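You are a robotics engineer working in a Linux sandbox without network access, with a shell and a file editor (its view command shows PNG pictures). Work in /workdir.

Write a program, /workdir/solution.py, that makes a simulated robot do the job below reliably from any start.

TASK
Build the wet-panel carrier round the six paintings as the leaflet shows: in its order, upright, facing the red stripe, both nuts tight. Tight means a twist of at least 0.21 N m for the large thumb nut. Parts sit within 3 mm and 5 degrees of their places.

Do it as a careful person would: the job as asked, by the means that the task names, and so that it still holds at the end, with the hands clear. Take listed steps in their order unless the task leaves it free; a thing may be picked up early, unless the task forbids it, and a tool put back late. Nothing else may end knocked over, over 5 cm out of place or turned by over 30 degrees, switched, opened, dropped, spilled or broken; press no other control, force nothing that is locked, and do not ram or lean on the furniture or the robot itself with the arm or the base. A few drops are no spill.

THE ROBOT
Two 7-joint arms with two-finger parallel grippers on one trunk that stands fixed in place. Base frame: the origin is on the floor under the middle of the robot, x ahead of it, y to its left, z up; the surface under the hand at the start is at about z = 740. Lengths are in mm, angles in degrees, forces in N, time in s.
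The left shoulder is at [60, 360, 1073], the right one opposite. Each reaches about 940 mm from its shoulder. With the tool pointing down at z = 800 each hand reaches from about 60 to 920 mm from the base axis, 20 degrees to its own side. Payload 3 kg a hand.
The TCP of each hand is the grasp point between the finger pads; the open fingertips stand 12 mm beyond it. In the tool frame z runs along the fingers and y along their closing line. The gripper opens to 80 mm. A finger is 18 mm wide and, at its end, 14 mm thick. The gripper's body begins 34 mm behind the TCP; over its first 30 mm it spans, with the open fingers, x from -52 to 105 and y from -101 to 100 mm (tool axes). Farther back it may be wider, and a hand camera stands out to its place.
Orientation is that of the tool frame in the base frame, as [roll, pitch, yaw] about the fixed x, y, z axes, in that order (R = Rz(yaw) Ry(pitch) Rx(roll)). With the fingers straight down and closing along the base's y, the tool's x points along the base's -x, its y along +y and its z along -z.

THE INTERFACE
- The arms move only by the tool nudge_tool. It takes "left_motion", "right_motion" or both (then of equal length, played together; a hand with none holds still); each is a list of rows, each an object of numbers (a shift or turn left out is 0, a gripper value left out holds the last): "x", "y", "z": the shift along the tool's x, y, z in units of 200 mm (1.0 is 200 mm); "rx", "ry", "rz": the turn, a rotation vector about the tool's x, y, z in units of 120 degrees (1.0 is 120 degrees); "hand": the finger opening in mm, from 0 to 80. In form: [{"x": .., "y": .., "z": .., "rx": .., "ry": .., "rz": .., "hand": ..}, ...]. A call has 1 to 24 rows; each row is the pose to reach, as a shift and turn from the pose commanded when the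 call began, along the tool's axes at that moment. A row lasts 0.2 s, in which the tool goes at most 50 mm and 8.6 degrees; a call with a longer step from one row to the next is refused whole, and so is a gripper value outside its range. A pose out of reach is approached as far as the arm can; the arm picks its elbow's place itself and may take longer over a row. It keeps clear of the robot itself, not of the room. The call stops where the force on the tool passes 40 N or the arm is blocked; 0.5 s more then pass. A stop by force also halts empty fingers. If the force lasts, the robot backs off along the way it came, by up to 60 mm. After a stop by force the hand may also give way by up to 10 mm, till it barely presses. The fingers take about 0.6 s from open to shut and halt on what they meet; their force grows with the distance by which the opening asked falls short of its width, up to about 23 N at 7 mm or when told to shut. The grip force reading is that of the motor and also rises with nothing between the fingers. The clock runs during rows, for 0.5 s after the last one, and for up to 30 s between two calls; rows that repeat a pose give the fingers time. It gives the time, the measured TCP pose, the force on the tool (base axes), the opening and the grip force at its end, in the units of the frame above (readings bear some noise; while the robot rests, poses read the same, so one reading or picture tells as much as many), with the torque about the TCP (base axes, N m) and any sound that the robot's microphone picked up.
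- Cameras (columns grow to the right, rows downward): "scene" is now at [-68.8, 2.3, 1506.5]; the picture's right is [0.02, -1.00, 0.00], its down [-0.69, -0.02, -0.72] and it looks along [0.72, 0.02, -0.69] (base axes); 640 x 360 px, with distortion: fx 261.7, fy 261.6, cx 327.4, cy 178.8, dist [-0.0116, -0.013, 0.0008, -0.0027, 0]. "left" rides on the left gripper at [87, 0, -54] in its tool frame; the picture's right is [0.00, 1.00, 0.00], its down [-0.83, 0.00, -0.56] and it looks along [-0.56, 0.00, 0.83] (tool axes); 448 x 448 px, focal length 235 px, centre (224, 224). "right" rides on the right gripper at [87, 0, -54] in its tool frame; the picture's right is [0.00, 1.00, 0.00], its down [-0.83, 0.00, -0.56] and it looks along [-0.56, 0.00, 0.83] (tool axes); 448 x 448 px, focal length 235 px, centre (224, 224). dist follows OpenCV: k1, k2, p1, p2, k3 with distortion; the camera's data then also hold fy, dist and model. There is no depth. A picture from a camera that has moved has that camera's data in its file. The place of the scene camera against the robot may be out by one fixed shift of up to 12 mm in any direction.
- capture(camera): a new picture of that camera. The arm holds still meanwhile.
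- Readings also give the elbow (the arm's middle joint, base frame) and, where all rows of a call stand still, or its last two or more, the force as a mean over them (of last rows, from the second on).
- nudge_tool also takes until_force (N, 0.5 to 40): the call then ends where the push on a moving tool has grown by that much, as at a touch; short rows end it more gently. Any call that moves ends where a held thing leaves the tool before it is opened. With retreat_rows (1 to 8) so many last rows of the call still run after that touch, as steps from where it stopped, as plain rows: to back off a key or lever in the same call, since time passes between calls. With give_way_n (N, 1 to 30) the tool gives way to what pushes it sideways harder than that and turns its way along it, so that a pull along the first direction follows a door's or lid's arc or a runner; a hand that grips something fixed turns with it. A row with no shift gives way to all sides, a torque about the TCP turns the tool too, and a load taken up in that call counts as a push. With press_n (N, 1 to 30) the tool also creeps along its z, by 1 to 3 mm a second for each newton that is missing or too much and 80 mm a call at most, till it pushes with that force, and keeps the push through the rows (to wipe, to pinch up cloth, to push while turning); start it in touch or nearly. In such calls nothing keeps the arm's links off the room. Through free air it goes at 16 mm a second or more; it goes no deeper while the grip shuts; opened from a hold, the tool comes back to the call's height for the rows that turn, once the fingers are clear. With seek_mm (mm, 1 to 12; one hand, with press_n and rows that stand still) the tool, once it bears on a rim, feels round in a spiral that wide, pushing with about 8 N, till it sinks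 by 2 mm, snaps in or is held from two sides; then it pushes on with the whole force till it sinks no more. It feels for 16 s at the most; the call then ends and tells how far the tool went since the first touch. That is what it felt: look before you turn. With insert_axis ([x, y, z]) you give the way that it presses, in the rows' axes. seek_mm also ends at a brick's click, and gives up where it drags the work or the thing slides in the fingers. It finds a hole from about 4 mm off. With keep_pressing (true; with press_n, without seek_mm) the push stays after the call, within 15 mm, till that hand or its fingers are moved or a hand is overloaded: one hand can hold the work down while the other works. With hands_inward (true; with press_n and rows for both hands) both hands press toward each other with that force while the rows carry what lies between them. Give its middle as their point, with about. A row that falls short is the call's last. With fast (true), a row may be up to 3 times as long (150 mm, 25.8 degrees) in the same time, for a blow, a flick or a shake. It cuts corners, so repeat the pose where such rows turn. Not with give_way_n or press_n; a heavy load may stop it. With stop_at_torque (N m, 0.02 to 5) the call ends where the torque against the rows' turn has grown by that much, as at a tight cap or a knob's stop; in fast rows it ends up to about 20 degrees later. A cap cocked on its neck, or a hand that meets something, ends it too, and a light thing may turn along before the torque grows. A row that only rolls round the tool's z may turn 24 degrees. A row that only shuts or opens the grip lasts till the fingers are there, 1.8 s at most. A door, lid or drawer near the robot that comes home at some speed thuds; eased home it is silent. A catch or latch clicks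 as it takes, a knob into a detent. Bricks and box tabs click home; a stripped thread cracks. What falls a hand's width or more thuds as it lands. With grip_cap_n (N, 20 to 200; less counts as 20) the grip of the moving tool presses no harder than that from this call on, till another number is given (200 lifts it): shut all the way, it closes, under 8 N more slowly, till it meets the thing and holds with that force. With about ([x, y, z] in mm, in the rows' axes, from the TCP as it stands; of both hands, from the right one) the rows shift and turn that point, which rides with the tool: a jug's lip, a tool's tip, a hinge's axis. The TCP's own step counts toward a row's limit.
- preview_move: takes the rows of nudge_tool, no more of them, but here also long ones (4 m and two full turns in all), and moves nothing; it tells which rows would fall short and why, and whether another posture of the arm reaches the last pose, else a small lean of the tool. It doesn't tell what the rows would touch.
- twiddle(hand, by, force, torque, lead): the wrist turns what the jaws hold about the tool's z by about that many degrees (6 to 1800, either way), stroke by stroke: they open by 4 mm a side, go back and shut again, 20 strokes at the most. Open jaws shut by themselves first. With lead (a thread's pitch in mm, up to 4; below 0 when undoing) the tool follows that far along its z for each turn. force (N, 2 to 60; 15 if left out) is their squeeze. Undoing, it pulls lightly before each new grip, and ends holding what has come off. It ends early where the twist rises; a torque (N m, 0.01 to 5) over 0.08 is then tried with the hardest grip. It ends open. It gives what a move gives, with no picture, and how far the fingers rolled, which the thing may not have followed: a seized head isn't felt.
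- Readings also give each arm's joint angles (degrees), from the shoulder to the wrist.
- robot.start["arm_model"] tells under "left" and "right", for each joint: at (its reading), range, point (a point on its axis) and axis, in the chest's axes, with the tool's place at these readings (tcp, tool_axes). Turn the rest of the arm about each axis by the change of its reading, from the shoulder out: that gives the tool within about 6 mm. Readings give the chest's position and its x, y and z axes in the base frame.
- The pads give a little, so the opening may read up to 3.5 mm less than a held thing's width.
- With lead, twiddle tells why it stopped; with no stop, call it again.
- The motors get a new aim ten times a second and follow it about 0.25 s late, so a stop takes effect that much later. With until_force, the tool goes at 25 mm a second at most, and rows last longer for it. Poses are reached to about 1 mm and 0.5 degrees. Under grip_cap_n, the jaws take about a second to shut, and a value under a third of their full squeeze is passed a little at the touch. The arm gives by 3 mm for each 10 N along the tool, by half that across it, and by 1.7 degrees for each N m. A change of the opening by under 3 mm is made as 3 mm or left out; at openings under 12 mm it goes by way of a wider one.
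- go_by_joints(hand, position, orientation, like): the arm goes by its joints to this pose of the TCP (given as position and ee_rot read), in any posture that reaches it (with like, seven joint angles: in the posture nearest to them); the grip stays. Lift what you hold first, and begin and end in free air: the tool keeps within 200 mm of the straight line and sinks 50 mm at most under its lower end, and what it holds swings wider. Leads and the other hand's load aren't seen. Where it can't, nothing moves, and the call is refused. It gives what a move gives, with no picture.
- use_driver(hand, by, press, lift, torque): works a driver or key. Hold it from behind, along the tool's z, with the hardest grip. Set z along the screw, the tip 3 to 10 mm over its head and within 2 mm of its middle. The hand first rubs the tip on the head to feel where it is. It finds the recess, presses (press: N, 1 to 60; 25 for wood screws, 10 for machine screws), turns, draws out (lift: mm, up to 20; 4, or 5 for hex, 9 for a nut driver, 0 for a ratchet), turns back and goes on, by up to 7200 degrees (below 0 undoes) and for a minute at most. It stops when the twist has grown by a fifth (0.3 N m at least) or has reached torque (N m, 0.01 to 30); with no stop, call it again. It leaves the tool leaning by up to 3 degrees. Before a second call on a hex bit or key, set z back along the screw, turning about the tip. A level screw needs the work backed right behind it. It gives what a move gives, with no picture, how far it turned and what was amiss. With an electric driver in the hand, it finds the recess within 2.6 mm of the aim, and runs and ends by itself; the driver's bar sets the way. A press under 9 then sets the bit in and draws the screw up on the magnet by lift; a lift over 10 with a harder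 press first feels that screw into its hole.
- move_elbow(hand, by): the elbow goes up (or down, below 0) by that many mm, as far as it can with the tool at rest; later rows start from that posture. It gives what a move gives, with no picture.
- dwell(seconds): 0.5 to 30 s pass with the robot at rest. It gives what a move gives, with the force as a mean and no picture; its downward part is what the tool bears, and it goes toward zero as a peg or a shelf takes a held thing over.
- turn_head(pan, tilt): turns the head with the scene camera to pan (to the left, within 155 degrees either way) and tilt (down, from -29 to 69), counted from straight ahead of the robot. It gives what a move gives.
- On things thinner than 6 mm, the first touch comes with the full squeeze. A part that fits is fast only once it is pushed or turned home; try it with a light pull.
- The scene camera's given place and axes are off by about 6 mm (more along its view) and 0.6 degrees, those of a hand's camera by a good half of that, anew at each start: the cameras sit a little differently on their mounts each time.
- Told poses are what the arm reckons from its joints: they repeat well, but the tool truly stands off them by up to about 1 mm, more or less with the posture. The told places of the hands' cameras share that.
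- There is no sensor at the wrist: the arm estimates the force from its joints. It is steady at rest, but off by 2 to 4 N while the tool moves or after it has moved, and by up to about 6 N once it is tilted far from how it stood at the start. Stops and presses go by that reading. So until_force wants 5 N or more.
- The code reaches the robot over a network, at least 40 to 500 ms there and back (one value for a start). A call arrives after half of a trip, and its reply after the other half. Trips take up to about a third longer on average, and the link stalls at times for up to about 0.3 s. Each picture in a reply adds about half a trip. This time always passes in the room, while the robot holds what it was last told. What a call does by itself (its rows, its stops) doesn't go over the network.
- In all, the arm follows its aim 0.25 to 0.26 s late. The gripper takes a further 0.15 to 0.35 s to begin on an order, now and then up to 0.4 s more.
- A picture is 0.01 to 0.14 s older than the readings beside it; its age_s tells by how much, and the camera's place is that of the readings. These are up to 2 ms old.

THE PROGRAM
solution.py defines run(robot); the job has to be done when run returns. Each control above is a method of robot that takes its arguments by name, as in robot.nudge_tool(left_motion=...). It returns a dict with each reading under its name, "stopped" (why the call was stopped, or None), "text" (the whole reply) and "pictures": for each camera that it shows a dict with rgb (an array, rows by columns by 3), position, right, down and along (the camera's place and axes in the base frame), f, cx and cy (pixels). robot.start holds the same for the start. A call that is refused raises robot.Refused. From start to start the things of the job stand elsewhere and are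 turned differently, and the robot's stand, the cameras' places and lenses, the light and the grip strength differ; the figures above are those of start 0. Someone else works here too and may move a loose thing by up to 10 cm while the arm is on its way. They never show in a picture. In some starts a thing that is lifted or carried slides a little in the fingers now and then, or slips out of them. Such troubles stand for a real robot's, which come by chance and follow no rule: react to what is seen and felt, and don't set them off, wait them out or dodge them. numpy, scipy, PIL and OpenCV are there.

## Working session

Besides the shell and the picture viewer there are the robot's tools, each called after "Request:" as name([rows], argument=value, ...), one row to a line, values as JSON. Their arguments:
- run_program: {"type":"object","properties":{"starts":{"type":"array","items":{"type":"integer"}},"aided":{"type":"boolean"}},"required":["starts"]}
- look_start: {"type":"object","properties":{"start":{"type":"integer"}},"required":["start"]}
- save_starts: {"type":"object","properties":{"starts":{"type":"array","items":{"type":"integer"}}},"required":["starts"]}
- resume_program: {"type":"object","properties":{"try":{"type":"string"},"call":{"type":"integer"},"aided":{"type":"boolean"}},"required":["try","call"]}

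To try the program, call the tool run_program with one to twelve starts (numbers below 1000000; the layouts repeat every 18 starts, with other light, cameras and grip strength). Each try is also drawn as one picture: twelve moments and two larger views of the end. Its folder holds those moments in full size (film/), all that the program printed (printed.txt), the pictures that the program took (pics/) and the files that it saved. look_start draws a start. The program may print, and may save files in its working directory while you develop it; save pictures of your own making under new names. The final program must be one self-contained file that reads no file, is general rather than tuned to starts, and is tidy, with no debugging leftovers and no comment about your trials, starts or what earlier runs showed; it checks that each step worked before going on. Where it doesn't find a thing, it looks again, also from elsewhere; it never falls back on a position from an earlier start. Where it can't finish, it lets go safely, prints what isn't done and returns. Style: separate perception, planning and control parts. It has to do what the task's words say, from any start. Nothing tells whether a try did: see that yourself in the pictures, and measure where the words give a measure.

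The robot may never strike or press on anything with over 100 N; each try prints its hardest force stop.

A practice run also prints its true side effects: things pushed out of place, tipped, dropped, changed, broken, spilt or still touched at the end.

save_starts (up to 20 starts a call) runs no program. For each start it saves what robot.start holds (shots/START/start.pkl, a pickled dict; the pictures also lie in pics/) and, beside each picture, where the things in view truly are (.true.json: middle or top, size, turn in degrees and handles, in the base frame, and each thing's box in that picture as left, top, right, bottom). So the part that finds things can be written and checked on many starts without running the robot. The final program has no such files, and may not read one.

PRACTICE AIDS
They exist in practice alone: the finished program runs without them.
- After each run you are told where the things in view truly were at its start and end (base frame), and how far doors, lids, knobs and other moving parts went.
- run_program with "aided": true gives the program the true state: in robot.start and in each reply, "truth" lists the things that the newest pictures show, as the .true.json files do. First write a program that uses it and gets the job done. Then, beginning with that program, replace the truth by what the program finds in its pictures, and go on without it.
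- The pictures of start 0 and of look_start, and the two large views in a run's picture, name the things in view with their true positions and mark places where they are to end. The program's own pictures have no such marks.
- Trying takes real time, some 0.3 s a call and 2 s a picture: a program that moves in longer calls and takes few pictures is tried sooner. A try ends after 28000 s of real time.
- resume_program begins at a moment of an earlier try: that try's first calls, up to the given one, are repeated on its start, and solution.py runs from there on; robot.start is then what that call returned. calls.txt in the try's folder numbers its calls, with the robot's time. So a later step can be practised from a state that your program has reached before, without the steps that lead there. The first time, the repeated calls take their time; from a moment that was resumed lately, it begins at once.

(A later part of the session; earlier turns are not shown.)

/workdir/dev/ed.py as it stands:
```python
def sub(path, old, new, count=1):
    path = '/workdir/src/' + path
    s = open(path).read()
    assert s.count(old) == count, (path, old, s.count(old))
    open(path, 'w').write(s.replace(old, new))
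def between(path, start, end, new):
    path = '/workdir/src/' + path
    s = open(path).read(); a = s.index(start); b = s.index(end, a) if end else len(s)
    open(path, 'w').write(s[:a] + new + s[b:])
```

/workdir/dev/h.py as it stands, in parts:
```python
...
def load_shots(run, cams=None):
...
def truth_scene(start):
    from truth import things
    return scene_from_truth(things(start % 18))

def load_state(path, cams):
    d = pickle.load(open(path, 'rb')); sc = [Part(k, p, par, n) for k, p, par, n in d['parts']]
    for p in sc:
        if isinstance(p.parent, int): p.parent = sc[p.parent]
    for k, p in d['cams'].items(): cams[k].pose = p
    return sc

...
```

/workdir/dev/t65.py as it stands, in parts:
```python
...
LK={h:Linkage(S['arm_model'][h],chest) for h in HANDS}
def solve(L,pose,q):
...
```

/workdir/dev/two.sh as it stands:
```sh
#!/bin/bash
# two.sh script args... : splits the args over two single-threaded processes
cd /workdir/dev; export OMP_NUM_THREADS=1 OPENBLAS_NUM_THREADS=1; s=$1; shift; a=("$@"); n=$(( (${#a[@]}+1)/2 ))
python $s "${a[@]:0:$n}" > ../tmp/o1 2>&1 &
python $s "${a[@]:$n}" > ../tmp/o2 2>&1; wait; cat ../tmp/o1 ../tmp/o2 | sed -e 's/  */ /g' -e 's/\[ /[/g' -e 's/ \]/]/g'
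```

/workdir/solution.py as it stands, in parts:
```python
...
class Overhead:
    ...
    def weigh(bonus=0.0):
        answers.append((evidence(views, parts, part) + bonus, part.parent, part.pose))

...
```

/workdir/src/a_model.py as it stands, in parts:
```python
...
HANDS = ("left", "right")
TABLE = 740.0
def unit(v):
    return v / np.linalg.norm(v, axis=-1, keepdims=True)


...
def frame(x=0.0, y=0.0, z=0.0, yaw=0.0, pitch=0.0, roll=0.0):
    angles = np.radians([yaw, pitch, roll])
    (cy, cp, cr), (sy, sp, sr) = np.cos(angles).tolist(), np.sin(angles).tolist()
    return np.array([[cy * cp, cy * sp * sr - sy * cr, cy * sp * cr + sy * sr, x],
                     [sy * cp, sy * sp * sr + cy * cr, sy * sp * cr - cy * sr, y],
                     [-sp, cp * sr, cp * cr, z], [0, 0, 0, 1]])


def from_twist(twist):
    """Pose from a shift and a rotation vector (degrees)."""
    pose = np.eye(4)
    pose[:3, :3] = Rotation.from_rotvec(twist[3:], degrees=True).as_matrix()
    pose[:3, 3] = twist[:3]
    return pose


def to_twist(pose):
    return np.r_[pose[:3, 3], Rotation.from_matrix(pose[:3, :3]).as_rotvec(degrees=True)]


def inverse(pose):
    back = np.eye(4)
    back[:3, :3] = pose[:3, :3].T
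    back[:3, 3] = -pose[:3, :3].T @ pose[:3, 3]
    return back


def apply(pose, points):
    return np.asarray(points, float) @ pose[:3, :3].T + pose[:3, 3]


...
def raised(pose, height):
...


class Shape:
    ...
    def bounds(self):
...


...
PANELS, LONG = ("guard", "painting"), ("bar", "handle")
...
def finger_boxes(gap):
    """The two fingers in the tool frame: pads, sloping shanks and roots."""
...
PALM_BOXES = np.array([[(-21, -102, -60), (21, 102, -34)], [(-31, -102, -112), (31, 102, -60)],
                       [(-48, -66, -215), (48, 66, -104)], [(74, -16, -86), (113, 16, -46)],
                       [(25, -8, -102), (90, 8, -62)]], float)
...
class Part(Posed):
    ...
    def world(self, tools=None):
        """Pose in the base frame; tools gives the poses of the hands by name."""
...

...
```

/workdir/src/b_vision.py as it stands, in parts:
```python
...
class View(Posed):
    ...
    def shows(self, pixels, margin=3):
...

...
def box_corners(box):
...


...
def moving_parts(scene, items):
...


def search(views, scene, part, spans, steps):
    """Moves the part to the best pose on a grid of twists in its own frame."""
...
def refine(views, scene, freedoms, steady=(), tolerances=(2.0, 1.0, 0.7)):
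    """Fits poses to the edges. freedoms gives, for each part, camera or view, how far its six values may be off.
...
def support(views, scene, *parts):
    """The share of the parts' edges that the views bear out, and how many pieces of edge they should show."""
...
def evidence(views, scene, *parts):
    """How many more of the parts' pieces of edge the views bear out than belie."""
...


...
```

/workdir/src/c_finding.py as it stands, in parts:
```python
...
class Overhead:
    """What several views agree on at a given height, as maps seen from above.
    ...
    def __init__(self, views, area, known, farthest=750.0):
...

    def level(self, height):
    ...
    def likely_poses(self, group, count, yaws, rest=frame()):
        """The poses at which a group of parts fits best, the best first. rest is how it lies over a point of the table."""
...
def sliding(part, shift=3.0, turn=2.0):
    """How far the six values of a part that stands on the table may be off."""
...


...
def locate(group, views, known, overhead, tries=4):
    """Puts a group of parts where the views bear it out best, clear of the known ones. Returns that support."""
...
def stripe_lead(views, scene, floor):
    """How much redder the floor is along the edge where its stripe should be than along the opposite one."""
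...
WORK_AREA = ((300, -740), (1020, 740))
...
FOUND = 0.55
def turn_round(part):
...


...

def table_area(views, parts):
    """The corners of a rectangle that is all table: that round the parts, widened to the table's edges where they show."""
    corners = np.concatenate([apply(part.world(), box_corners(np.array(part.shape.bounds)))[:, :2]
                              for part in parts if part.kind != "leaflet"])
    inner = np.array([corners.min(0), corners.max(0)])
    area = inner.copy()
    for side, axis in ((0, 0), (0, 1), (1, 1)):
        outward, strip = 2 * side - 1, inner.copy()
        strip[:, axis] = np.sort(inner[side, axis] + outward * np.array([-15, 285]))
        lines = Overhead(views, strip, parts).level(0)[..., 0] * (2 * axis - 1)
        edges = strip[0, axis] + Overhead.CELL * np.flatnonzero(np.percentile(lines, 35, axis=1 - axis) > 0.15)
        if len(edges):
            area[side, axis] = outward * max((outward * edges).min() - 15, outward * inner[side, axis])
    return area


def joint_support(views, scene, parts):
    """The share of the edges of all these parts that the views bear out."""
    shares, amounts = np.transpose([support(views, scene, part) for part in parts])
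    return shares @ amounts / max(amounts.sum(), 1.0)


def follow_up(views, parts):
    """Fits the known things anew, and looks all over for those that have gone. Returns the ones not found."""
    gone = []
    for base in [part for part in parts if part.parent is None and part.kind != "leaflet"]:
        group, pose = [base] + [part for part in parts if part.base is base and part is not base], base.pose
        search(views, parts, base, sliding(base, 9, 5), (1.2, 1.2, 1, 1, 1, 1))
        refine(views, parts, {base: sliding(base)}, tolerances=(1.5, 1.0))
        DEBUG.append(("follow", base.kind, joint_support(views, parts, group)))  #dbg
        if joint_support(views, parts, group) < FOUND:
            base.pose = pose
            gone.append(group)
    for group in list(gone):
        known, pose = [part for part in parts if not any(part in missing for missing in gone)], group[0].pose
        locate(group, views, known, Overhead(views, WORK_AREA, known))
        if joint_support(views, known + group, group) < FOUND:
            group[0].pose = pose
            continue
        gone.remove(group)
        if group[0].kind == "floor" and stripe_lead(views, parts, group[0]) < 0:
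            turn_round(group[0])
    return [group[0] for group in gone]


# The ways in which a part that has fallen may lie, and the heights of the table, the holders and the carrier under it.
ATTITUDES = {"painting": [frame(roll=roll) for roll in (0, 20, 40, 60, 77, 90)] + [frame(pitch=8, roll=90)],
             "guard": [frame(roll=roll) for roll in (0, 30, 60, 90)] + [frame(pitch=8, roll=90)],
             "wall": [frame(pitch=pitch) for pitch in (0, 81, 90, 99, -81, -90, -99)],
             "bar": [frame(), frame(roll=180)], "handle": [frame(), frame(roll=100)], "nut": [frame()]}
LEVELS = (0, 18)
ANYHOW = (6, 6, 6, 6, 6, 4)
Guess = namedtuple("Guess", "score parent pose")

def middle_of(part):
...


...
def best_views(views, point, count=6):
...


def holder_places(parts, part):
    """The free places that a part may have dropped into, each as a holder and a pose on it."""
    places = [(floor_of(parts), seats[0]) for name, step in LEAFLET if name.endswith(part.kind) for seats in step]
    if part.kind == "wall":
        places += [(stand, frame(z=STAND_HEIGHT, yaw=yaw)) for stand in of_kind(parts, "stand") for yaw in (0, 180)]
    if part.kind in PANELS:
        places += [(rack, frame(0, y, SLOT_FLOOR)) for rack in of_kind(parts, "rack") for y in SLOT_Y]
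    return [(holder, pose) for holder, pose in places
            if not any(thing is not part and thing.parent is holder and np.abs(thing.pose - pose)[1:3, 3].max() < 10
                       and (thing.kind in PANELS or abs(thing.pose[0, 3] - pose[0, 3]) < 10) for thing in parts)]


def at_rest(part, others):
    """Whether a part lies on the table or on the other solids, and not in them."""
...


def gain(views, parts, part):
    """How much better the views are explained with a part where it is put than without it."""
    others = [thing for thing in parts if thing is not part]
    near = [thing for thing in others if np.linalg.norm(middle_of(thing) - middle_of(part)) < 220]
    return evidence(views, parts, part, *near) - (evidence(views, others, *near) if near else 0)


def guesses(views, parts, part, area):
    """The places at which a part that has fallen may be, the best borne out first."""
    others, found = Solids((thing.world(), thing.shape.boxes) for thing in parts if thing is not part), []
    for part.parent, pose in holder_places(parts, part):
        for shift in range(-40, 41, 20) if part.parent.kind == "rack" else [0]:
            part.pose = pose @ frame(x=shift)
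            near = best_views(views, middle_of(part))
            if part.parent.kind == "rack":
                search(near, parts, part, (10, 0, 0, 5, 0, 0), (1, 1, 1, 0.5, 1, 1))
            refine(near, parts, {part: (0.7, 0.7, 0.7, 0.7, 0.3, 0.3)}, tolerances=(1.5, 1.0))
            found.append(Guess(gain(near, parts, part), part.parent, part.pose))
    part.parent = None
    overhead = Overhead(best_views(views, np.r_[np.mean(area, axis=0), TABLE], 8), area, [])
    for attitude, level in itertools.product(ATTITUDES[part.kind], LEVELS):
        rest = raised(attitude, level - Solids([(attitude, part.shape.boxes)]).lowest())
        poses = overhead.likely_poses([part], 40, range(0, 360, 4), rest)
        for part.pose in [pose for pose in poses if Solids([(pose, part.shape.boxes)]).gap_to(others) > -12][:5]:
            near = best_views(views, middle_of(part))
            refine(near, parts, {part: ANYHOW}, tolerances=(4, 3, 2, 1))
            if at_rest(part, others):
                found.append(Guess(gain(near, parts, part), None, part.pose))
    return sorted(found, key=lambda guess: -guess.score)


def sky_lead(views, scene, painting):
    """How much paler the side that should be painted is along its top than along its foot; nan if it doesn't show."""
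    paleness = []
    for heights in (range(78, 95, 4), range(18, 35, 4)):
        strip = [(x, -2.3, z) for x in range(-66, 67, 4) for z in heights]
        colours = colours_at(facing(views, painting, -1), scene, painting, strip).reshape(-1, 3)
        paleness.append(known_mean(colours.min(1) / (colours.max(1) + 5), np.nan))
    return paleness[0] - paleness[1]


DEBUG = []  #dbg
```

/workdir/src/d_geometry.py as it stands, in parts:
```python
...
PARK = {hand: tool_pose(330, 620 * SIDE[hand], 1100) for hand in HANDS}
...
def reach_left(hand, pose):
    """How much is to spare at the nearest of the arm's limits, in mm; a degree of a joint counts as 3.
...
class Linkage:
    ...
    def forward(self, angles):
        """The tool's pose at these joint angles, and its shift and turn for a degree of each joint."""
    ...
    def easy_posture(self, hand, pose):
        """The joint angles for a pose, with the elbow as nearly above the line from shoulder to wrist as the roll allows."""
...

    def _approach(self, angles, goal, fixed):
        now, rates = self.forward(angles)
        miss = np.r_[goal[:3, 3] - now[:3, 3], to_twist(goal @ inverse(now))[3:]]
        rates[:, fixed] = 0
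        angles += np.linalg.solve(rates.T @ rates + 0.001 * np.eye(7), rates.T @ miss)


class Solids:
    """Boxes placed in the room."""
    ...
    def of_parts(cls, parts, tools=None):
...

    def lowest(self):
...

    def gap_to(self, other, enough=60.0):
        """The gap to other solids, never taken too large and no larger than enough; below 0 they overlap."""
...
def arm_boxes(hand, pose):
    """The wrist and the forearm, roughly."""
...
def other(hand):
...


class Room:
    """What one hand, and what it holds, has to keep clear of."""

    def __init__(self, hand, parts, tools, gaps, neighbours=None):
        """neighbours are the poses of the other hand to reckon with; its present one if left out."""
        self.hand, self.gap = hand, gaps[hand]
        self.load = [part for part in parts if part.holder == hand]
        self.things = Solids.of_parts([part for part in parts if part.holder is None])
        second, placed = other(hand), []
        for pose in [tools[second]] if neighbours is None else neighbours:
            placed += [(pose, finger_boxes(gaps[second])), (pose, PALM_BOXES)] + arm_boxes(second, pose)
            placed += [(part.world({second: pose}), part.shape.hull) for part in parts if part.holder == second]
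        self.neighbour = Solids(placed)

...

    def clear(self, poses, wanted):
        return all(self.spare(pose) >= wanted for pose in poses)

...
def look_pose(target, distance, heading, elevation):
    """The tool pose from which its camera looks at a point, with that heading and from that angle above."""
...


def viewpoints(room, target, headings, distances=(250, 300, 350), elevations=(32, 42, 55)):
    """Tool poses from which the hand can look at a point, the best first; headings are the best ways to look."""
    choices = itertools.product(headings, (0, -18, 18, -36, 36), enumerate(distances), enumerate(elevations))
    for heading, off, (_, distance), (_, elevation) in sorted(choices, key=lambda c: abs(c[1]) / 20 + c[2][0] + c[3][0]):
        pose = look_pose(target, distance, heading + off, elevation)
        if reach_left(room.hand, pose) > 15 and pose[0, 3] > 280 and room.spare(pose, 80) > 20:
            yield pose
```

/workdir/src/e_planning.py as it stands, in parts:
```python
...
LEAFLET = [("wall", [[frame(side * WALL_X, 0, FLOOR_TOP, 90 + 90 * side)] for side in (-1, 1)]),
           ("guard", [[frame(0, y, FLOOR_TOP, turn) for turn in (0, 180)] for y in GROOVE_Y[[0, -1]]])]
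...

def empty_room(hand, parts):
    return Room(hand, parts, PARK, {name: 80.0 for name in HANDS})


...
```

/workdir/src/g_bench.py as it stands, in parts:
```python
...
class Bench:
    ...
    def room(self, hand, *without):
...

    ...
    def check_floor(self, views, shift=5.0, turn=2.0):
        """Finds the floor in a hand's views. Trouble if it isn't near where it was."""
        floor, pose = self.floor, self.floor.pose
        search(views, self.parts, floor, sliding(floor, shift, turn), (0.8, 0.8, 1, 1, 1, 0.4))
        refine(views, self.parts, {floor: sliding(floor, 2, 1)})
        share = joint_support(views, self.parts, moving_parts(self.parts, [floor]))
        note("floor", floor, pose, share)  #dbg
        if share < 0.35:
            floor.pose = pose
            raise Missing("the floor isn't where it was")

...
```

```bash
cd /workdir/dev; cat > t76.py <<'EOF'
from h import *
for r in sys.argv[1:]:
    run='/workdir/runs/'+r
    V,cams=load_shots(run); f=sorted(glob.glob(run+'/c*.pkl'),key=lambda f:int(f.split('/c')[-1][:-4]))[0]; sc=load_state(f,cams); V=V[:12]
    parts=truth_scene(int(r.split('start')[1])); out=[]
    corners = np.concatenate([apply(part.world(), box_corners(np.array(part.shape.bounds)))[:, :2] for part in parts if part.kind != "leaflet"])
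    inner = np.array([corners.min(0), corners.max(0)])
    for side, axis in ((0, 0), (0, 1), (1, 1)):
        outward, strip = 2 * side - 1, inner.copy()
        strip[:, axis] = np.sort(inner[side, axis] + outward * np.array([-15, 285]))
        lines = Overhead(V, strip, parts).level(0)[..., 0] * (2 * axis - 1)
        s=np.percentile(lines, 35, axis=1 - axis); k=[i for i in range(1,len(s)-1) if s[i]>0.06 and s[i]>=s[i-1] and s[i]>s[i+1]]
        out.append(' '.join('%.0f(%.2f)'%(strip[0,axis]+3*(i+0.5*(s[i+1]-s[i-1])/(2*s[i]-s[i-1]-s[i+1])),s[i]) for i in k))
    print(r[-3:],int(r.split('start')[1])%18,' | '.join(out))
EOF
./two.sh t76.py $(ls ../runs | grep -E '^054|^053')
```

```text
126 0 499(0.27) | -639(0.15) -611(0.06) -587(0.11) -550(0.37) | 751(0.39)
127 1 400(0.53) | -648(0.45) -588(0.08) -550(0.44) | 750(0.40)
128 2 448(0.36) | -646(0.28) -591(0.09) -550(0.47) | 749(0.37)
129 3 351(0.44) | -749(0.25) -733(0.07) -649(0.43) | 651(0.38)
130 4 449(0.39) | -500(0.45) | 800(0.26)
131 5 448(0.39) | -601(0.42) | 698(0.33)
132 6 400(0.46) | -748(0.31) -739(0.15) -649(0.46) | 650(0.47)
133 7 449(0.36) | -648(0.31) -551(0.51) | 750(0.41)
134 8 448(0.42) | -649(0.42) -551(0.54) | 750(0.34)
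135 9 399(0.52) | -750(0.22) -739(0.10) -734(0.10) -651(0.48) | 652(0.52)
136 10 498(0.21) | -548(0.19) -452(0.53) | 850(0.33)
137 11 400(0.46) | -548(0.26) -450(0.56) | 853(0.34)
138 12 448(0.48) | -648(0.36) -551(0.52) | 750(0.42)
139 13 351(0.43) | -699(0.25) -601(0.43) | 699(0.30)
140 14 350(0.49) | -700(0.31) -687(0.10) -601(0.42) | 701(0.35)
141 15 350(0.52) | -451(0.45) | 852(0.34)
142 16 299(0.47) | -698(0.14) -687(0.06) -600(0.37) | 699(0.38)
143 17 400(0.42) | -552(0.50) | 750(0.39)
144 0 497(0.30) | -640(0.15) -596(0.06) -550(0.44) | 751(0.35)
145 1 400(0.48) | -648(0.37) -640(0.14) -550(0.49) | 752(0.40)
146 2 450(0.46) | -647(0.17) -550(0.52) | 750(0.40)
147 3 350(0.46) | -749(0.29) -733(0.12) -649(0.46) | 650(0.45)
148 4 447(0.44) | -568(0.09) -500(0.45) | 798(0.28)
149 5 451(0.34) | -601(0.41) | 699(0.35)
```

```bash
cd /workdir/dev; cp -r ../src ../tmp/src_054; python - <<'EOF'
from ed import *
# ---------------- perception
between('c_finding.py','def table_area(views, parts):','def joint_support','''def table_area(views, parts):
    """The corners of a rectangle that is all table, and the x of the table's front edge if that shows.

    The rectangle is that round the parts, widened toward the table's edges.
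    """
    corners = np.concatenate([apply(part.world(), box_corners(np.array(part.shape.bounds)))[:, :2]
                              for part in parts if part.kind != "leaflet"])
    inner = np.array([corners.min(0), corners.max(0)])
    area, front = inner.copy(), None
    for side, axis in ((0, 0), (0, 1), (1, 1)):
        outward, strip = 2 * side - 1, inner.copy()
        strip[:, axis] = np.sort(inner[side, axis] + outward * np.array([-15, 285]))
        lines = Overhead(views, strip, parts).level(0)[..., 0] * (2 * axis - 1)
        places = strip[0, axis] + Overhead.CELL * np.flatnonzero(np.percentile(lines, 35, axis=1 - axis) > 0.15)
        if len(places):
            edge = places[outward * places < (outward * places).min() + 8].mean()
            area[side, axis] = outward * max(outward * edge - 17, outward * inner[side, axis])
            front = edge if axis == 0 else front
    return area, front


''')
between('c_finding.py','def joint_support','# The ways in which a part that has fallen','''def follow_up(views, parts):
    """Fits the known things anew, and looks all over for those that have gone. Returns the ones not found."""
    gone = []
    for base in [part for part in parts if part.parent is None and part.kind != "leaflet"]:
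        group, pose = [base] + [part for part in parts if part.base is base and part is not base], base.pose
        search(views, parts, base, sliding(base, 9, 5), (1.2, 1.2, 1, 1, 1, 1))
        refine(views, parts, {base: sliding(base)}, tolerances=(1.5, 1.0))
        DEBUG.append(("follow", base.kind, support(views, parts, *group)[0]))  #dbg
        if support(views, parts, *group)[0] < FOUND:
            base.pose = pose
            gone.append(group)
    for group in list(gone):
        known, pose = [part for part in parts if not any(part in missing for missing in gone)], group[0].pose
        locate(group, views, known, Overhead(views, WORK_AREA, known))
        if support(views, known + group, *group)[0] < FOUND:
            group[0].pose = pose
            continue
        gone.remove(group)
        if group[0].kind == "floor" and stripe_lead(views, parts, group[0]) < 0:
            turn_round(group[0])
    return [group[0] for group in gone]


# =====================================================================================
# Perception: finding what has fallen
# =====================================================================================

''')
sub('c_finding.py','''for name, step in LEAFLET if name.endswith(part.kind) for seats in step]''','''for name, step in LEAFLET if name == part.name for seats in step]''')
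between('c_finding.py','def guesses(views','def sky_lead','''def holder_guesses(views, parts, part):
    for part.parent, pose in holder_places(parts, part):
        for shift in range(-40, 41, 20) if part.parent.kind == "rack" else [0]:
            part.pose = pose @ frame(x=shift)
            near = best_views(views, middle_of(part))
            if part.parent.kind == "rack":
                search(near, parts, part, (10, 0, 0, 5, 0, 0), (1, 1, 1, 0.5, 1, 1))
            refine(near, parts, {part: (0.7, 0.7, 0.2, 0.7, 0.3, 0.3)}, tolerances=(1.5, 1.0))
            yield weigh(near, parts, part, 10)


def free_guesses(views, parts, part, spot, span, expected):
    """Guesses for a part that lies anyhow within a span of a spot, among them the pose that it is expected at."""
    others = Solids((thing.world(), thing.shape.boxes) for thing in parts if thing is not part)
    overhead = Overhead(best_views(views, np.r_[spot, TABLE], 8), (spot - span, spot + span), [])
    part.parent, poses = None, [expected]
    for attitude, level in itertools.product(ATTITUDES[part.kind], LEVELS):
        rest = raised(attitude, level - Solids([(attitude, part.shape.boxes)]).lowest())
        likely = overhead.likely_poses([part], 40, range(0, 360, 4), rest)
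        poses += [pose for pose in likely if Solids([(pose, part.shape.boxes)]).gap_to(others) > -12][:5]
    for part.pose in poses:
        near = best_views(views, middle_of(part))
        refine(near, parts, {part: ANYHOW}, tolerances=(4, 3, 2, 1))
        if at_rest(part, others):
            yield weigh(near, parts, part)


''')
sub('c_finding.py','''Guess = namedtuple("Guess", "score parent pose")''','''Guess = namedtuple("Guess", "gain share parent pose")''')
between('c_finding.py','def gain(views','def holder_guesses','''def weigh(views, parts, part, bonus=0.0):
    """The guess that a part is where it is put; its gain tells how much better the views are explained with it than without."""
    others = [thing for thing in parts if thing is not part]
    near = [thing for thing in others if np.linalg.norm(middle_of(thing) - middle_of(part)) < 220]
    gain = evidence(views, parts, part, *near) - (evidence(views, others, *near) if near else 0)
    return Guess(gain + bonus, support(views, parts, part)[0], part.parent, part.pose)


''')
sub('c_finding.py','''DEBUG = []  #dbg''','''def choose_twin(views, parts, panel, expected):
    """Of the four poses of a panel that have the same outline, takes the one that its picture and its past suggest."""
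    middle, answers = frame(z=panel.shape.bounds[1][2] / 2), []
    for panel.pose in [panel.pose @ middle @ turn @ inverse(middle)
                       for turn in (frame(), frame(yaw=180), frame(roll=180), frame(pitch=180))]:
        likeness = (np.sum(panel.world()[:3, :3] * expected[:3, :3]) - 1) / 2
        lead = np.nan_to_num(sky_lead(views, parts, panel), nan=0.08) if panel.kind == "painting" else panel.world()[2, 2]
        answers.append((lead + 0.06 * likeness, panel.pose))
    DEBUG.append(("twins", [a[0] for a in answers]))  #dbg
    panel.pose = max(answers, key=lambda answer: answer[0])[1]


def levelled(part):
    """A loose part's pose, turned about its middle till the face that is nearest to level is level."""
    axis = np.argmax(np.abs(part.pose[2, :3]))
    up, middle = part.pose[:3, axis] * np.sign(part.pose[2, axis]), middle_of(part)
    turn = unit(np.cross(up, Z) + 1e-12) * np.degrees(np.arccos(min(up[2], 1.0)))
    return from_twist(np.r_[middle, turn]) @ frame(*-middle) @ part.pose


def on_table(part, pose):
    return raised(pose, TABLE - Solids([(pose, part.shape.boxes)]).lowest())


def find_fallen(views, parts, part, expected, spots, span):
    """Looks for a part in the free holders and round the spots, one after the other. False if it isn't found."""
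    before, found = (part.parent, part.pose), list(holder_guesses(views, parts, part))
    for spot in spots:
        found += free_guesses(views, parts, part, spot, span, expected)
        if any(guess.share > 0.78 and guess.gain > 45 for guess in found):
            break
    DEBUG.append(("fallen", sorted(found, key=lambda guess: -guess.gain)))  #dbg
    best = max(found, key=lambda guess: guess.gain, default=None)
    if best is None or best.gain < 15 or best.share < 0.45:
        part.parent, part.pose = before
        return False
    part.parent, part.pose = best.parent, best.pose
    if part.kind in PANELS:
        choose_twin(best_views(views, middle_of(part)), parts, part, expected)
    if part.parent is None and np.abs(part.pose[2, :3]).max() > np.cos(np.radians(3.5)):
        part.pose = levelled(part)
        if abs(on_table(part, part.pose) - part.pose)[2, 3] < 3:
            part.pose = on_table(part, part.pose)
    return True


DEBUG = []  #dbg''')
sub('g_bench.py','share = joint_support(views, self.parts, moving_parts(self.parts, [floor]))','share = support(views, self.parts, *moving_parts(self.parts, [floor]))[0]')

# ---------------- room with the table's edge
between('d_geometry.py','    def __init__(self, hand, parts, tools, gaps, neighbours=None):','    def clear(self','''    def __init__(self, hand, parts, tools, gaps, front=None):
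        """The table is taken to be endless, unless the x of its front edge is given."""
        self.hand, self.gap = hand, gaps[hand]
        self.load = [part for part in parts if part.holder == hand]
        self.things = Solids.of_parts([part for part in parts if part.holder is None])
        self.table = front and Solids([(frame(), np.array([[(front, -2000, 0), (2000, 2000, TABLE)]]))])
        second, pose = other(hand), tools[other(hand)]
        self.neighbour = Solids([(pose, finger_boxes(gaps[second])), (pose, PALM_BOXES)] + arm_boxes(second, pose)
                                + [(part.world(tools), part.shape.hull) for part in parts if part.holder == second])

    def spare(self, pose, gap=None, loaded=True):
        """The room left at a pose from the things, from the other arm less a margin, and from the well-known table."""
        placed = [(pose, finger_boxes(self.gap if gap is None else gap)), (pose, PALM_BOXES)]
        placed += [(part.world({self.hand: pose}), part.shape.hull) for part in self.load if loaded]
        solids = Solids(placed + arm_boxes(self.hand, pose))
        height = solids.lowest() - TABLE
        table = min(10 * height, height + 10)
        if self.table and table < 60:
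            table = max(table, solids.gap_to(self.table))
        return min(solids.gap_to(self.things), solids.gap_to(self.neighbour) - 10, table)

''')
between('d_geometry.py','def viewpoints(',None,'''def viewpoints(room, target, heading):
    """Tool poses from which the hand can look at a point with about that heading, the best first."""
    choices = itertools.product((0, -18, 18, -36, 36), enumerate((240, 290, 340)), enumerate((52, 65, 40, 78)))
    for off, (_, distance), (_, elevation) in sorted(choices, key=lambda c: abs(c[0]) / 20 + c[1][0] + c[2][0]):
        pose = look_pose(target, distance, heading + off, elevation)
        if reach_left(room.hand, pose) > 15 and pose[0, 3] > 280 and room.spare(pose, 80) > 45:
            yield pose
''')
sub('d_geometry.py','''    def _approach(self, angles, goal, fixed):''','''    def leeway(self, hand, pose):
        """How many degrees the joints keep from their limits, and the wrist from being straight, at any pose."""
        angles = self.easy_posture(hand, pose)
        if np.linalg.norm(to_twist(inverse(self.forward(angles)[0]) @ pose)) > 1:
            return -np.inf
        return min((angles - self.limits[:, 0]).min(), (self.limits[:, 1] - angles).min(), angles[5] - 10, angles[3] - 20)

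    def _approach(self, angles, goal, fixed):''')
sub('e_planning.py','''def empty_room(hand, parts):
    return Room(hand, parts, PARK, {name: 80.0 for name in HANDS})''','''def empty_room(hand, parts, front=None):
    return Room(hand, parts, PARK, {name: 80.0 for name in HANDS}, front)''')
EOF
cat > t77.py <<'EOF'
from t65 import *
L=LK['left']
for edge in (300,400,500):
   for y in (500,300,100,-100):
    row=[]
    for yaw in (-70,-45,-20,20,45,70):
        out=[]
        for roll in (90,-90):
            pose=frame(edge-25,y,742,yaw)@frame(pitch=90)@frame(yaw=roll)
            m=max([m for q5 in (-110,110) for q,e,m in [solve(L,pose,np.array([0,10,0,120,q5,70,-45]))] if e<1],default=-1)
            lw=L.leeway('left',pose); cam='in' if pose[0,0]>0 else 'out'
            if cam=='out' or abs(yaw)<30: out.append('%s/%s'%('-' if m<0 else '%d'%m,'-' if lw<0 else '%d'%lw))
        row.append('%d:%s'%(yaw,','.join(out)))
    print(edge,y,' | '.join(row))
EOF
python t77.py
```

```text
300 500 -70:42/41 | -45:33/32 | -20:-/-,24/- | 20:14/-,14/- | 45:12/- | 70:15/1
300 300 -70:22/22 | -45:16/- | -20:4/-,13/- | 20:13/-,17/- | 45:19/10 | 70:27/20
300 100 -70:20/17 | -45:17/- | -20:18/-,21/- | 20:29/-,37/37 | 45:43/32 | 70:38/36
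300 -100 -70:26/- | -45:33/- | -20:34/-,46/- | 20:40/-,39/40 | 45:30/31 | 70:17/17
400 500 -70:47/47 | -45:37/37 | -20:-/-,27/26 | 20:18/-,18/- | 45:16/- | 70:24/14
400 300 -70:30/30 | -45:22/- | -20:2/-,17/- | 20:16/-,21/- | 45:24/16 | 70:32/26
400 100 -70:30/27 | -45:24/- | -20:19/-,26/- | 20:31/-,40/40 | 45:38/35 | 70:34/41
400 -100 -70:23/6 | -45:28/- | -20:31/-,42/- | 20:38/-,39/39 | 45:28/29 | 70:9/9
500 500 -70:44/44 | -45:45/46 | -20:-/-,35/- | 20:24/-,22/- | 45:23/- | 70:32/25
500 300 -70:42/42 | -45:32/30 | -20:0/-,27/- | 20:23/16,30/- | 45:31/24 | 70:30/34
500 100 -70:37/39 | -45:26/- | -20:15/-,29/- | 20:34/-,45/46 | 45:34/41 | 70:31/36
500 -100 -70:25/15 | -45:19/- | -20:28/-,32/- | 20:35/-,36/36 | 45:24/24 | 70:-/-
```

```bash
cd /workdir; wc -l src/*.py; cat src/a_model.py
```

```text
   331 src/a_model.py
   281 src/b_vision.py
   486 src/c_finding.py
   241 src/d_geometry.py
   389 src/e_planning.py
   153 src/f_control.py
   182 src/g_bench.py
   470 src/h_job.py
  2533 total
"""Builds the wet-panel carrier round its six paintings, as the leaflet shows.

Parts of the program:
  models      the shapes of the parts and of the hand
  perception  finds the parts in pictures and fits their poses to the edges seen
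  planning    reach, clearance and the choice of grips and of the place to work at
  control     arm and gripper moves
  the job     the leaflet's steps, each one checked before the next begins

Lengths are in mm and angles in degrees, unless a name or a comment says otherwise.
"""
import copy
import itertools
from collections import Counter, namedtuple

import cv2
import numpy as np
from scipy.ndimage import gaussian_filter1d
from scipy.optimize import linear_sum_assignment
from scipy.spatial import cKDTree
from scipy.spatial.transform import Rotation

# =====================================================================================
# Models
# =====================================================================================

X, Y, Z = np.eye(3)
HANDS = ("left", "right")
TABLE = 740.0


def unit(v):
    return v / np.linalg.norm(v, axis=-1, keepdims=True)


def wrap(angle, period=360.0):
    return (angle + period / 2) % period - period / 2


def frame(x=0.0, y=0.0, z=0.0, yaw=0.0, pitch=0.0, roll=0.0):
    angles = np.radians([yaw, pitch, roll])
    (cy, cp, cr), (sy, sp, sr) = np.cos(angles).tolist(), np.sin(angles).tolist()
    return np.array([[cy * cp, cy * sp * sr - sy * cr, cy * sp * cr + sy * sr, x],
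                     [sy * cp, sy * sp * sr + cy * cr, sy * sp * cr - cy * sr, y],
                     [-sp, cp * sr, cp * cr, z], [0, 0, 0, 1]])


def from_twist(twist):
    """Pose from a shift and a rotation vector (degrees)."""
    pose = np.eye(4)
    pose[:3, :3] = Rotation.from_rotvec(twist[3:], degrees=True).as_matrix()
    pose[:3, 3] = twist[:3]
    return pose


def to_twist(pose):
    return np.r_[pose[:3, 3], Rotation.from_matrix(pose[:3, :3]).as_rotvec(degrees=True)]


def inverse(pose):
    back = np.eye(4)
    back[:3, :3] = pose[:3, :3].T
    back[:3, 3] = -pose[:3, :3].T @ pose[:3, 3]
    return back


def apply(pose, points):
    return np.asarray(points, float) @ pose[:3, :3].T + pose[:3, 3]


def yaw_of(pose):
    return np.degrees(np.arctan2(pose[1, 0], pose[0, 0]))


def tilt_of(pose):
    """Angle between a part's own upward axis and the vertical."""
    return np.degrees(np.arccos(np.clip(pose[2, 2], -1, 1)))


def upright(pose):
    return frame(*pose[:3, 3], yaw_of(pose))


def raised(pose, height):
    return frame(z=height) @ pose


class Shape:
    """A part as solid boxes, which hide things, and short pieces of edge, which show in pictures.

    A piece has a middle, a direction, a length, the way to its darker side if that is
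    known, and a radius if it is the axis of a round bar, of which the outline shows.
    """

    PIECE = 11.0

    def __init__(self):
        self.boxes = np.zeros((0, 2, 3))
        self.pieces = np.zeros((0, 11))
        self.outer = None

    def solid(self, low, high):
        self.boxes = np.concatenate([self.boxes, [np.sort([low, high], axis=0)]])
        return self

    def edge(self, start, end, dark=(0, 0, 0), radius=0.0):
        start, end = np.array(start, float), np.array(end, float)
        length = np.linalg.norm(end - start)
        count = int(np.ceil(length / self.PIECE))
        rows = [np.r_[start + (end - start) * (i + 0.5) / count, (end - start) / length, length / count, dark, radius]
                for i in range(count)]
        self.pieces = np.vstack([self.pieces, rows])
        return self

    def outline(self, corners, dark_inside=False):
        corners = np.array(corners, float)
        for start, end in zip(corners, np.roll(corners, -1, axis=0)):
            self.edge(start, end, unit(corners.mean(0) - (start + end) / 2) * dark_inside)
        return self

    def rectangle(self, x0, x1, y0, y1, z, dark_inside=False):
        return self.outline([(x0, y0, z), (x1, y0, z), (x1, y1, z), (x0, y1, z)], dark_inside)

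    def circle(self, x, y, z, radius, count, dark_inside=False):
        angles = np.arange(count) * 2 * np.pi / count
        reach = radius * (1 + 1 / np.cos(np.pi / count)) / 2
        return self.outline([(x + reach * np.cos(a), y + reach * np.sin(a), z) for a in angles], dark_inside)

    def block(self, x0, x1, y0, y1, z0, z1):
        self.solid((x0, y0, z0), (x1, y1, z1))
        self.rectangle(x0, x1, y0, y1, z0).rectangle(x0, x1, y0, y1, z1)
        for x, y in itertools.product((x0, x1), (y0, y1)):
            self.edge((x, y, z0), (x, y, z1))
        return self

    def round_bar(self, start, end, radius):
        return self.edge(start, end, radius=radius).edge(start, end, radius=-radius)

    def within(self, *boxes):
        """Sets the boxes that a hand has to keep clear of, where they differ from the solid ones."""
        self.outer = np.array(boxes, float)
        return self

    @property
    def hull(self):
        return self.boxes if self.outer is None else self.outer

    @property
    def bounds(self):
        return self.boxes[:, 0].min(0), self.boxes[:, 1].max(0)


# Each part has its origin in the middle of the face that it stands on. The floor's stripe and the
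# painted side of a panel look along -y, the grooves of a wall along +x.
FLOOR_TOP = 15.0
ROD_X, ROD_TOP = 101.0, 153.0
WALL_X = 77.6
WALL_HEIGHT, TENON = 108.0, 9.0
GROOVE_Y = 63.0 - 18.0 * np.arange(8)
GROOVE_WIDTH, GROOVE_MOUTH, GROOVE_DEPTH = 4.9, 6.2, 6.0
PAINTING_HEIGHT, GUARD_HEIGHT = 100.0, 36.0
BAR_HEIGHT, BAR_PAD, PLATE_HEIGHT, HANDLE_HEIGHT, NUT_HEIGHT = 12.0, 4.0, 5.0, 55.0, 14.0
GRIP_RADIUS, GRIP_HEIGHT = 6.2, 46.5
BAR_SEAT, HANDLE_SEAT, NUT_SEAT, THREAD_START = 119.0, 131.0, 136.0, 143.0
STAND_HEIGHT = 16.0
SLOT_Y, SLOT_FLOOR = (-80.0, -40.0, 20.0, 80.0), 5.0


def floor_shape():
    shape = Shape().block(-116, 116, -83, 83, 0, FLOOR_TOP)
    for side in (-1, 1):
        shape.rectangle(side * WALL_X - 4.35, side * WALL_X + 4.35, -50.3, 50.3, FLOOR_TOP, dark_inside=True)
        shape.solid((side * ROD_X - 2.1, -2.1, FLOOR_TOP), (side * ROD_X + 2.1, 2.1, ROD_TOP))
        shape.round_bar((side * ROD_X, 0, FLOOR_TOP), (side * ROD_X, 0, ROD_TOP - 2), 3.0)
    shape.edge((-60, -74, FLOOR_TOP), (60, -74, FLOOR_TOP), dark=-Y)
    return shape.within(shape.boxes[0], *[((x - 5, -5, 0), (x + 5, 5, ROD_TOP)) for x in (-ROD_X, ROD_X)])


def wall_shape():
    root = 8 - GROOVE_DEPTH
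    shape = Shape().solid((-8, -76, 0), (root, 76, WALL_HEIGHT)).block(-4, 4, -50, 50, -TENON, 0)
    limits = np.r_[-76, np.sort(np.r_[GROOVE_Y - GROOVE_WIDTH / 2, GROOVE_Y + GROOVE_WIDTH / 2]), 76]
    for z in (0, WALL_HEIGHT):
        shape.edge((-8, -76, z), (-8, 76, z)).edge((-8, -76, z), (8, -76, z)).edge((-8, 76, z), (8, 76, z))
    for y in (-76, 76):
        shape.edge((-8, y, 0), (-8, y, WALL_HEIGHT))
    for y0, y1 in limits.reshape(-1, 2):
        shape.solid((root, y0, 0), (8, y1, WALL_HEIGHT))
        shape.edge((8, y0, 0), (8, y1, 0)).edge((8, y0, WALL_HEIGHT), (8, y1, WALL_HEIGHT))
        for y, outward in ((y0, -Y), (y1, Y)):
            shape.edge((8, y, 0), (8, y, WALL_HEIGHT))
            if abs(y) < 76:
                lip = y - outward[1] * (GROOVE_MOUTH - GROOVE_WIDTH) / 2
                shape.edge((root, lip, WALL_HEIGHT), (8, lip, WALL_HEIGHT), dark=outward)
    for y in GROOVE_Y:
        shape.edge((root, y - GROOVE_WIDTH / 2, WALL_HEIGHT), (root, y + GROOVE_WIDTH / 2, WALL_HEIGHT), dark=X)
    return shape.within(((-8, -76, 0), (8, 76, WALL_HEIGHT)), ((-4, -50, -TENON), (4, 50, 0)))


def bar_shape():
    shape = Shape().block(-116, 116, -24, 24, BAR_PAD, BAR_HEIGHT).solid((-60, -18, 0), (60, 18, BAR_PAD))
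    for side in (-1, 1):
        shape.circle(side * ROD_X, 0, BAR_HEIGHT, 3.8, 8)
    return shape


def handle_shape():
    """Little but the plate's ends tells where the handle lies along its length, so they count several times."""
    shape = Shape().solid((-116, -13, 0), (116, 13, PLATE_HEIGHT)).rectangle(-116, 116, -13, 13, PLATE_HEIGHT)
    axis = GRIP_HEIGHT
    shape.round_bar((-34, 0, axis), (34, 0, axis), GRIP_RADIUS).solid((-50, -4.9, axis - 4.9), (50, 4.9, axis + 4.9))
    for side in (-1, 1):
        shape.edge((-116, side * 13, 0), (116, side * 13, 0)).circle(side * ROD_X, 0, PLATE_HEIGHT, 3.8, 8)
        for _ in range(3):
            shape.edge((side * 116, -13, PLATE_HEIGHT), (side * 116, 13, PLATE_HEIGHT))
        shape.solid((side * 44, -6, PLATE_HEIGHT), (side * 57, 6, axis))
    return shape.within(shape.boxes[0], ((-57, -7, 0), (57, 7, HANDLE_HEIGHT)))


def nut_shape():
    shape = Shape().solid((-12.8, -5.3, 0), (12.8, 5.3, NUT_HEIGHT)).solid((-5.3, -12.8, 0), (5.3, 12.8, NUT_HEIGHT))
    shape.solid((-9.8, -9.8, 0), (9.8, 9.8, NUT_HEIGHT))
    shape.circle(0, 0, NUT_HEIGHT, 3.0, 8, dark_inside=True).circle(0, 0, NUT_HEIGHT, 13.8, 16).circle(0, 0, 4, 13.8, 16)
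    return shape.round_bar((0, 0, 5), (0, 0, NUT_HEIGHT - 1), 14.0).within(((-14, -14, 0), (14, 14, NUT_HEIGHT)))


def leaflet_shape():
    sheet, shape = frame(0, -97, 0, roll=-30), Shape()
    for x0, x1, low, high in ((-210, 210, 8, 305), (93, 190, 18, 85)):
        shape.outline(apply(sheet, [(x0, 0, low), (x1, 0, low), (x1, 0, high), (x0, 0, high)]))
    for height in (100, 188):
        shape.edge(*apply(sheet, [(-200, 0, height), (200, 0, height)]))
    steps = apply(sheet, np.linspace(0, 310, 9)[:, None] * Z)
    for lower, upper in zip(steps, steps[1:]):
        shape.solid((-208, upper[1] + 2, lower[2]), (208, 97, upper[2] - 6))
    return shape.within(*[((-214, lower[1], lower[2]), (214, 97, upper[2])) for lower, upper in zip(steps, steps[1:])])


PANELS, LONG = ("guard", "painting"), ("bar", "handle")
SHAPES = {
    "leaflet": leaflet_shape(),
    "floor": floor_shape(),
    "wall": wall_shape(),
    "guard": Shape().block(-75, 75, -2, 2, 0, GUARD_HEIGHT),
    "painting": Shape().block(-75, 75, -2, 2, 0, PAINTING_HEIGHT),
    "bar": bar_shape(),
    "handle": handle_shape(),
    "nut": nut_shape(),
    "stand": Shape().block(-22, 22, -65, 65, 0, STAND_HEIGHT),
    "rack": Shape().block(-60, 60, -95, 95, 0, 20),
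}

# The hand camera in the tool frame: picture's right, picture's down, line of sight, place.
CAMERA_MOUNT = np.array([[0, -0.8274, -0.5616, 86.6], [1, 0, 0, 0], [0, -0.5616, 0.8274, -53.6], [0, 0, 0, 1]])


def finger_boxes(gap):
    """The two fingers in the tool frame: pads, sloping shanks and roots."""
    boxes = []
    for side in (-1, 1):
        for half, inner, outer, top, bottom in ((9.2, 0, 14.5, -8, 12), (10, 4, 21, -16, -6), (11, 8, 28, -25, -14), (13, 8, 38, -46, -23)):
            boxes.append(np.sort([(-half, side * (gap / 2 + inner), top), (half, side * (gap / 2 + outer), bottom)], 0))
    return np.array(boxes)


# Palm (lower and upper), wrist, camera and the camera's strut.
PALM_BOXES = np.array([[(-21, -102, -60), (21, 102, -34)], [(-31, -102, -112), (31, 102, -60)],
                       [(-48, -66, -215), (48, 66, -104)], [(74, -16, -86), (113, 16, -46)],
                       [(25, -8, -102), (90, 8, -62)]], float)


class Posed:
    """Something whose pose can be fitted by twists about its own axes, or about the pads if it is held."""

    held = False

    def shift(self, twist):
        if self.held:
            self.pose = pads(self.pose) @ from_twist(twist) @ inverse(pads(self.pose)) @ self.pose
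        else:
            self.pose = self.pose @ from_twist(twist)

    def shift_since(self, pose):
        return to_twist(inverse(pads(pose)) @ self.pose @ inverse(pose) @ pads(pose) if self.held else inverse(pose) @ self.pose)


def pads(pose):
    """The tool's frame, turned about the closing line till its z points to the foot of a part held at this pose."""
    return frame(pitch=np.degrees(np.arctan2(-pose[0, 2], -pose[2, 2])))


class Part(Posed):
    """A thing on the table: its pose counts from its parent, which is another part, a hand's name or None."""

    def __init__(self, kind, pose, parent=None, name=None):
        self.kind, self.shape, self.pose, self.parent = kind, SHAPES[kind], pose, parent
        self.name = name or kind

    def __deepcopy__(self, memo):
        return Part(self.kind, self.pose, copy.deepcopy(self.parent, memo), self.name)

    def world(self, tools=None):
        """Pose in the base frame; tools gives the poses of the hands by name."""
        if self.parent is None:
            return self.pose
        if isinstance(self.parent, Part):
            return self.parent.world(tools) @ self.pose
        return tools[self.parent] @ self.pose

    def attach(self, parent, tools=None):
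        """Let the part ride with another parent from now on, where it is."""
        pose = self.world(tools)
        self.parent, self.pose = parent, np.eye(4)
        self.pose = inverse(self.world(tools)) @ pose

    @property
    def held(self):
        return self.parent in HANDS

    @property
    def holder(self):
        """The name of the hand that carries the part, or None."""
        return self.parent.holder if isinstance(self.parent, Part) else self.parent

    @property
    def base(self):
        """The part that stands on the table and bears this one."""
        return self.parent.base if isinstance(self.parent, Part) else self

    def rides_on(self, other):
        return self is other or (isinstance(self.parent, Part) and self.parent.rides_on(other))
```

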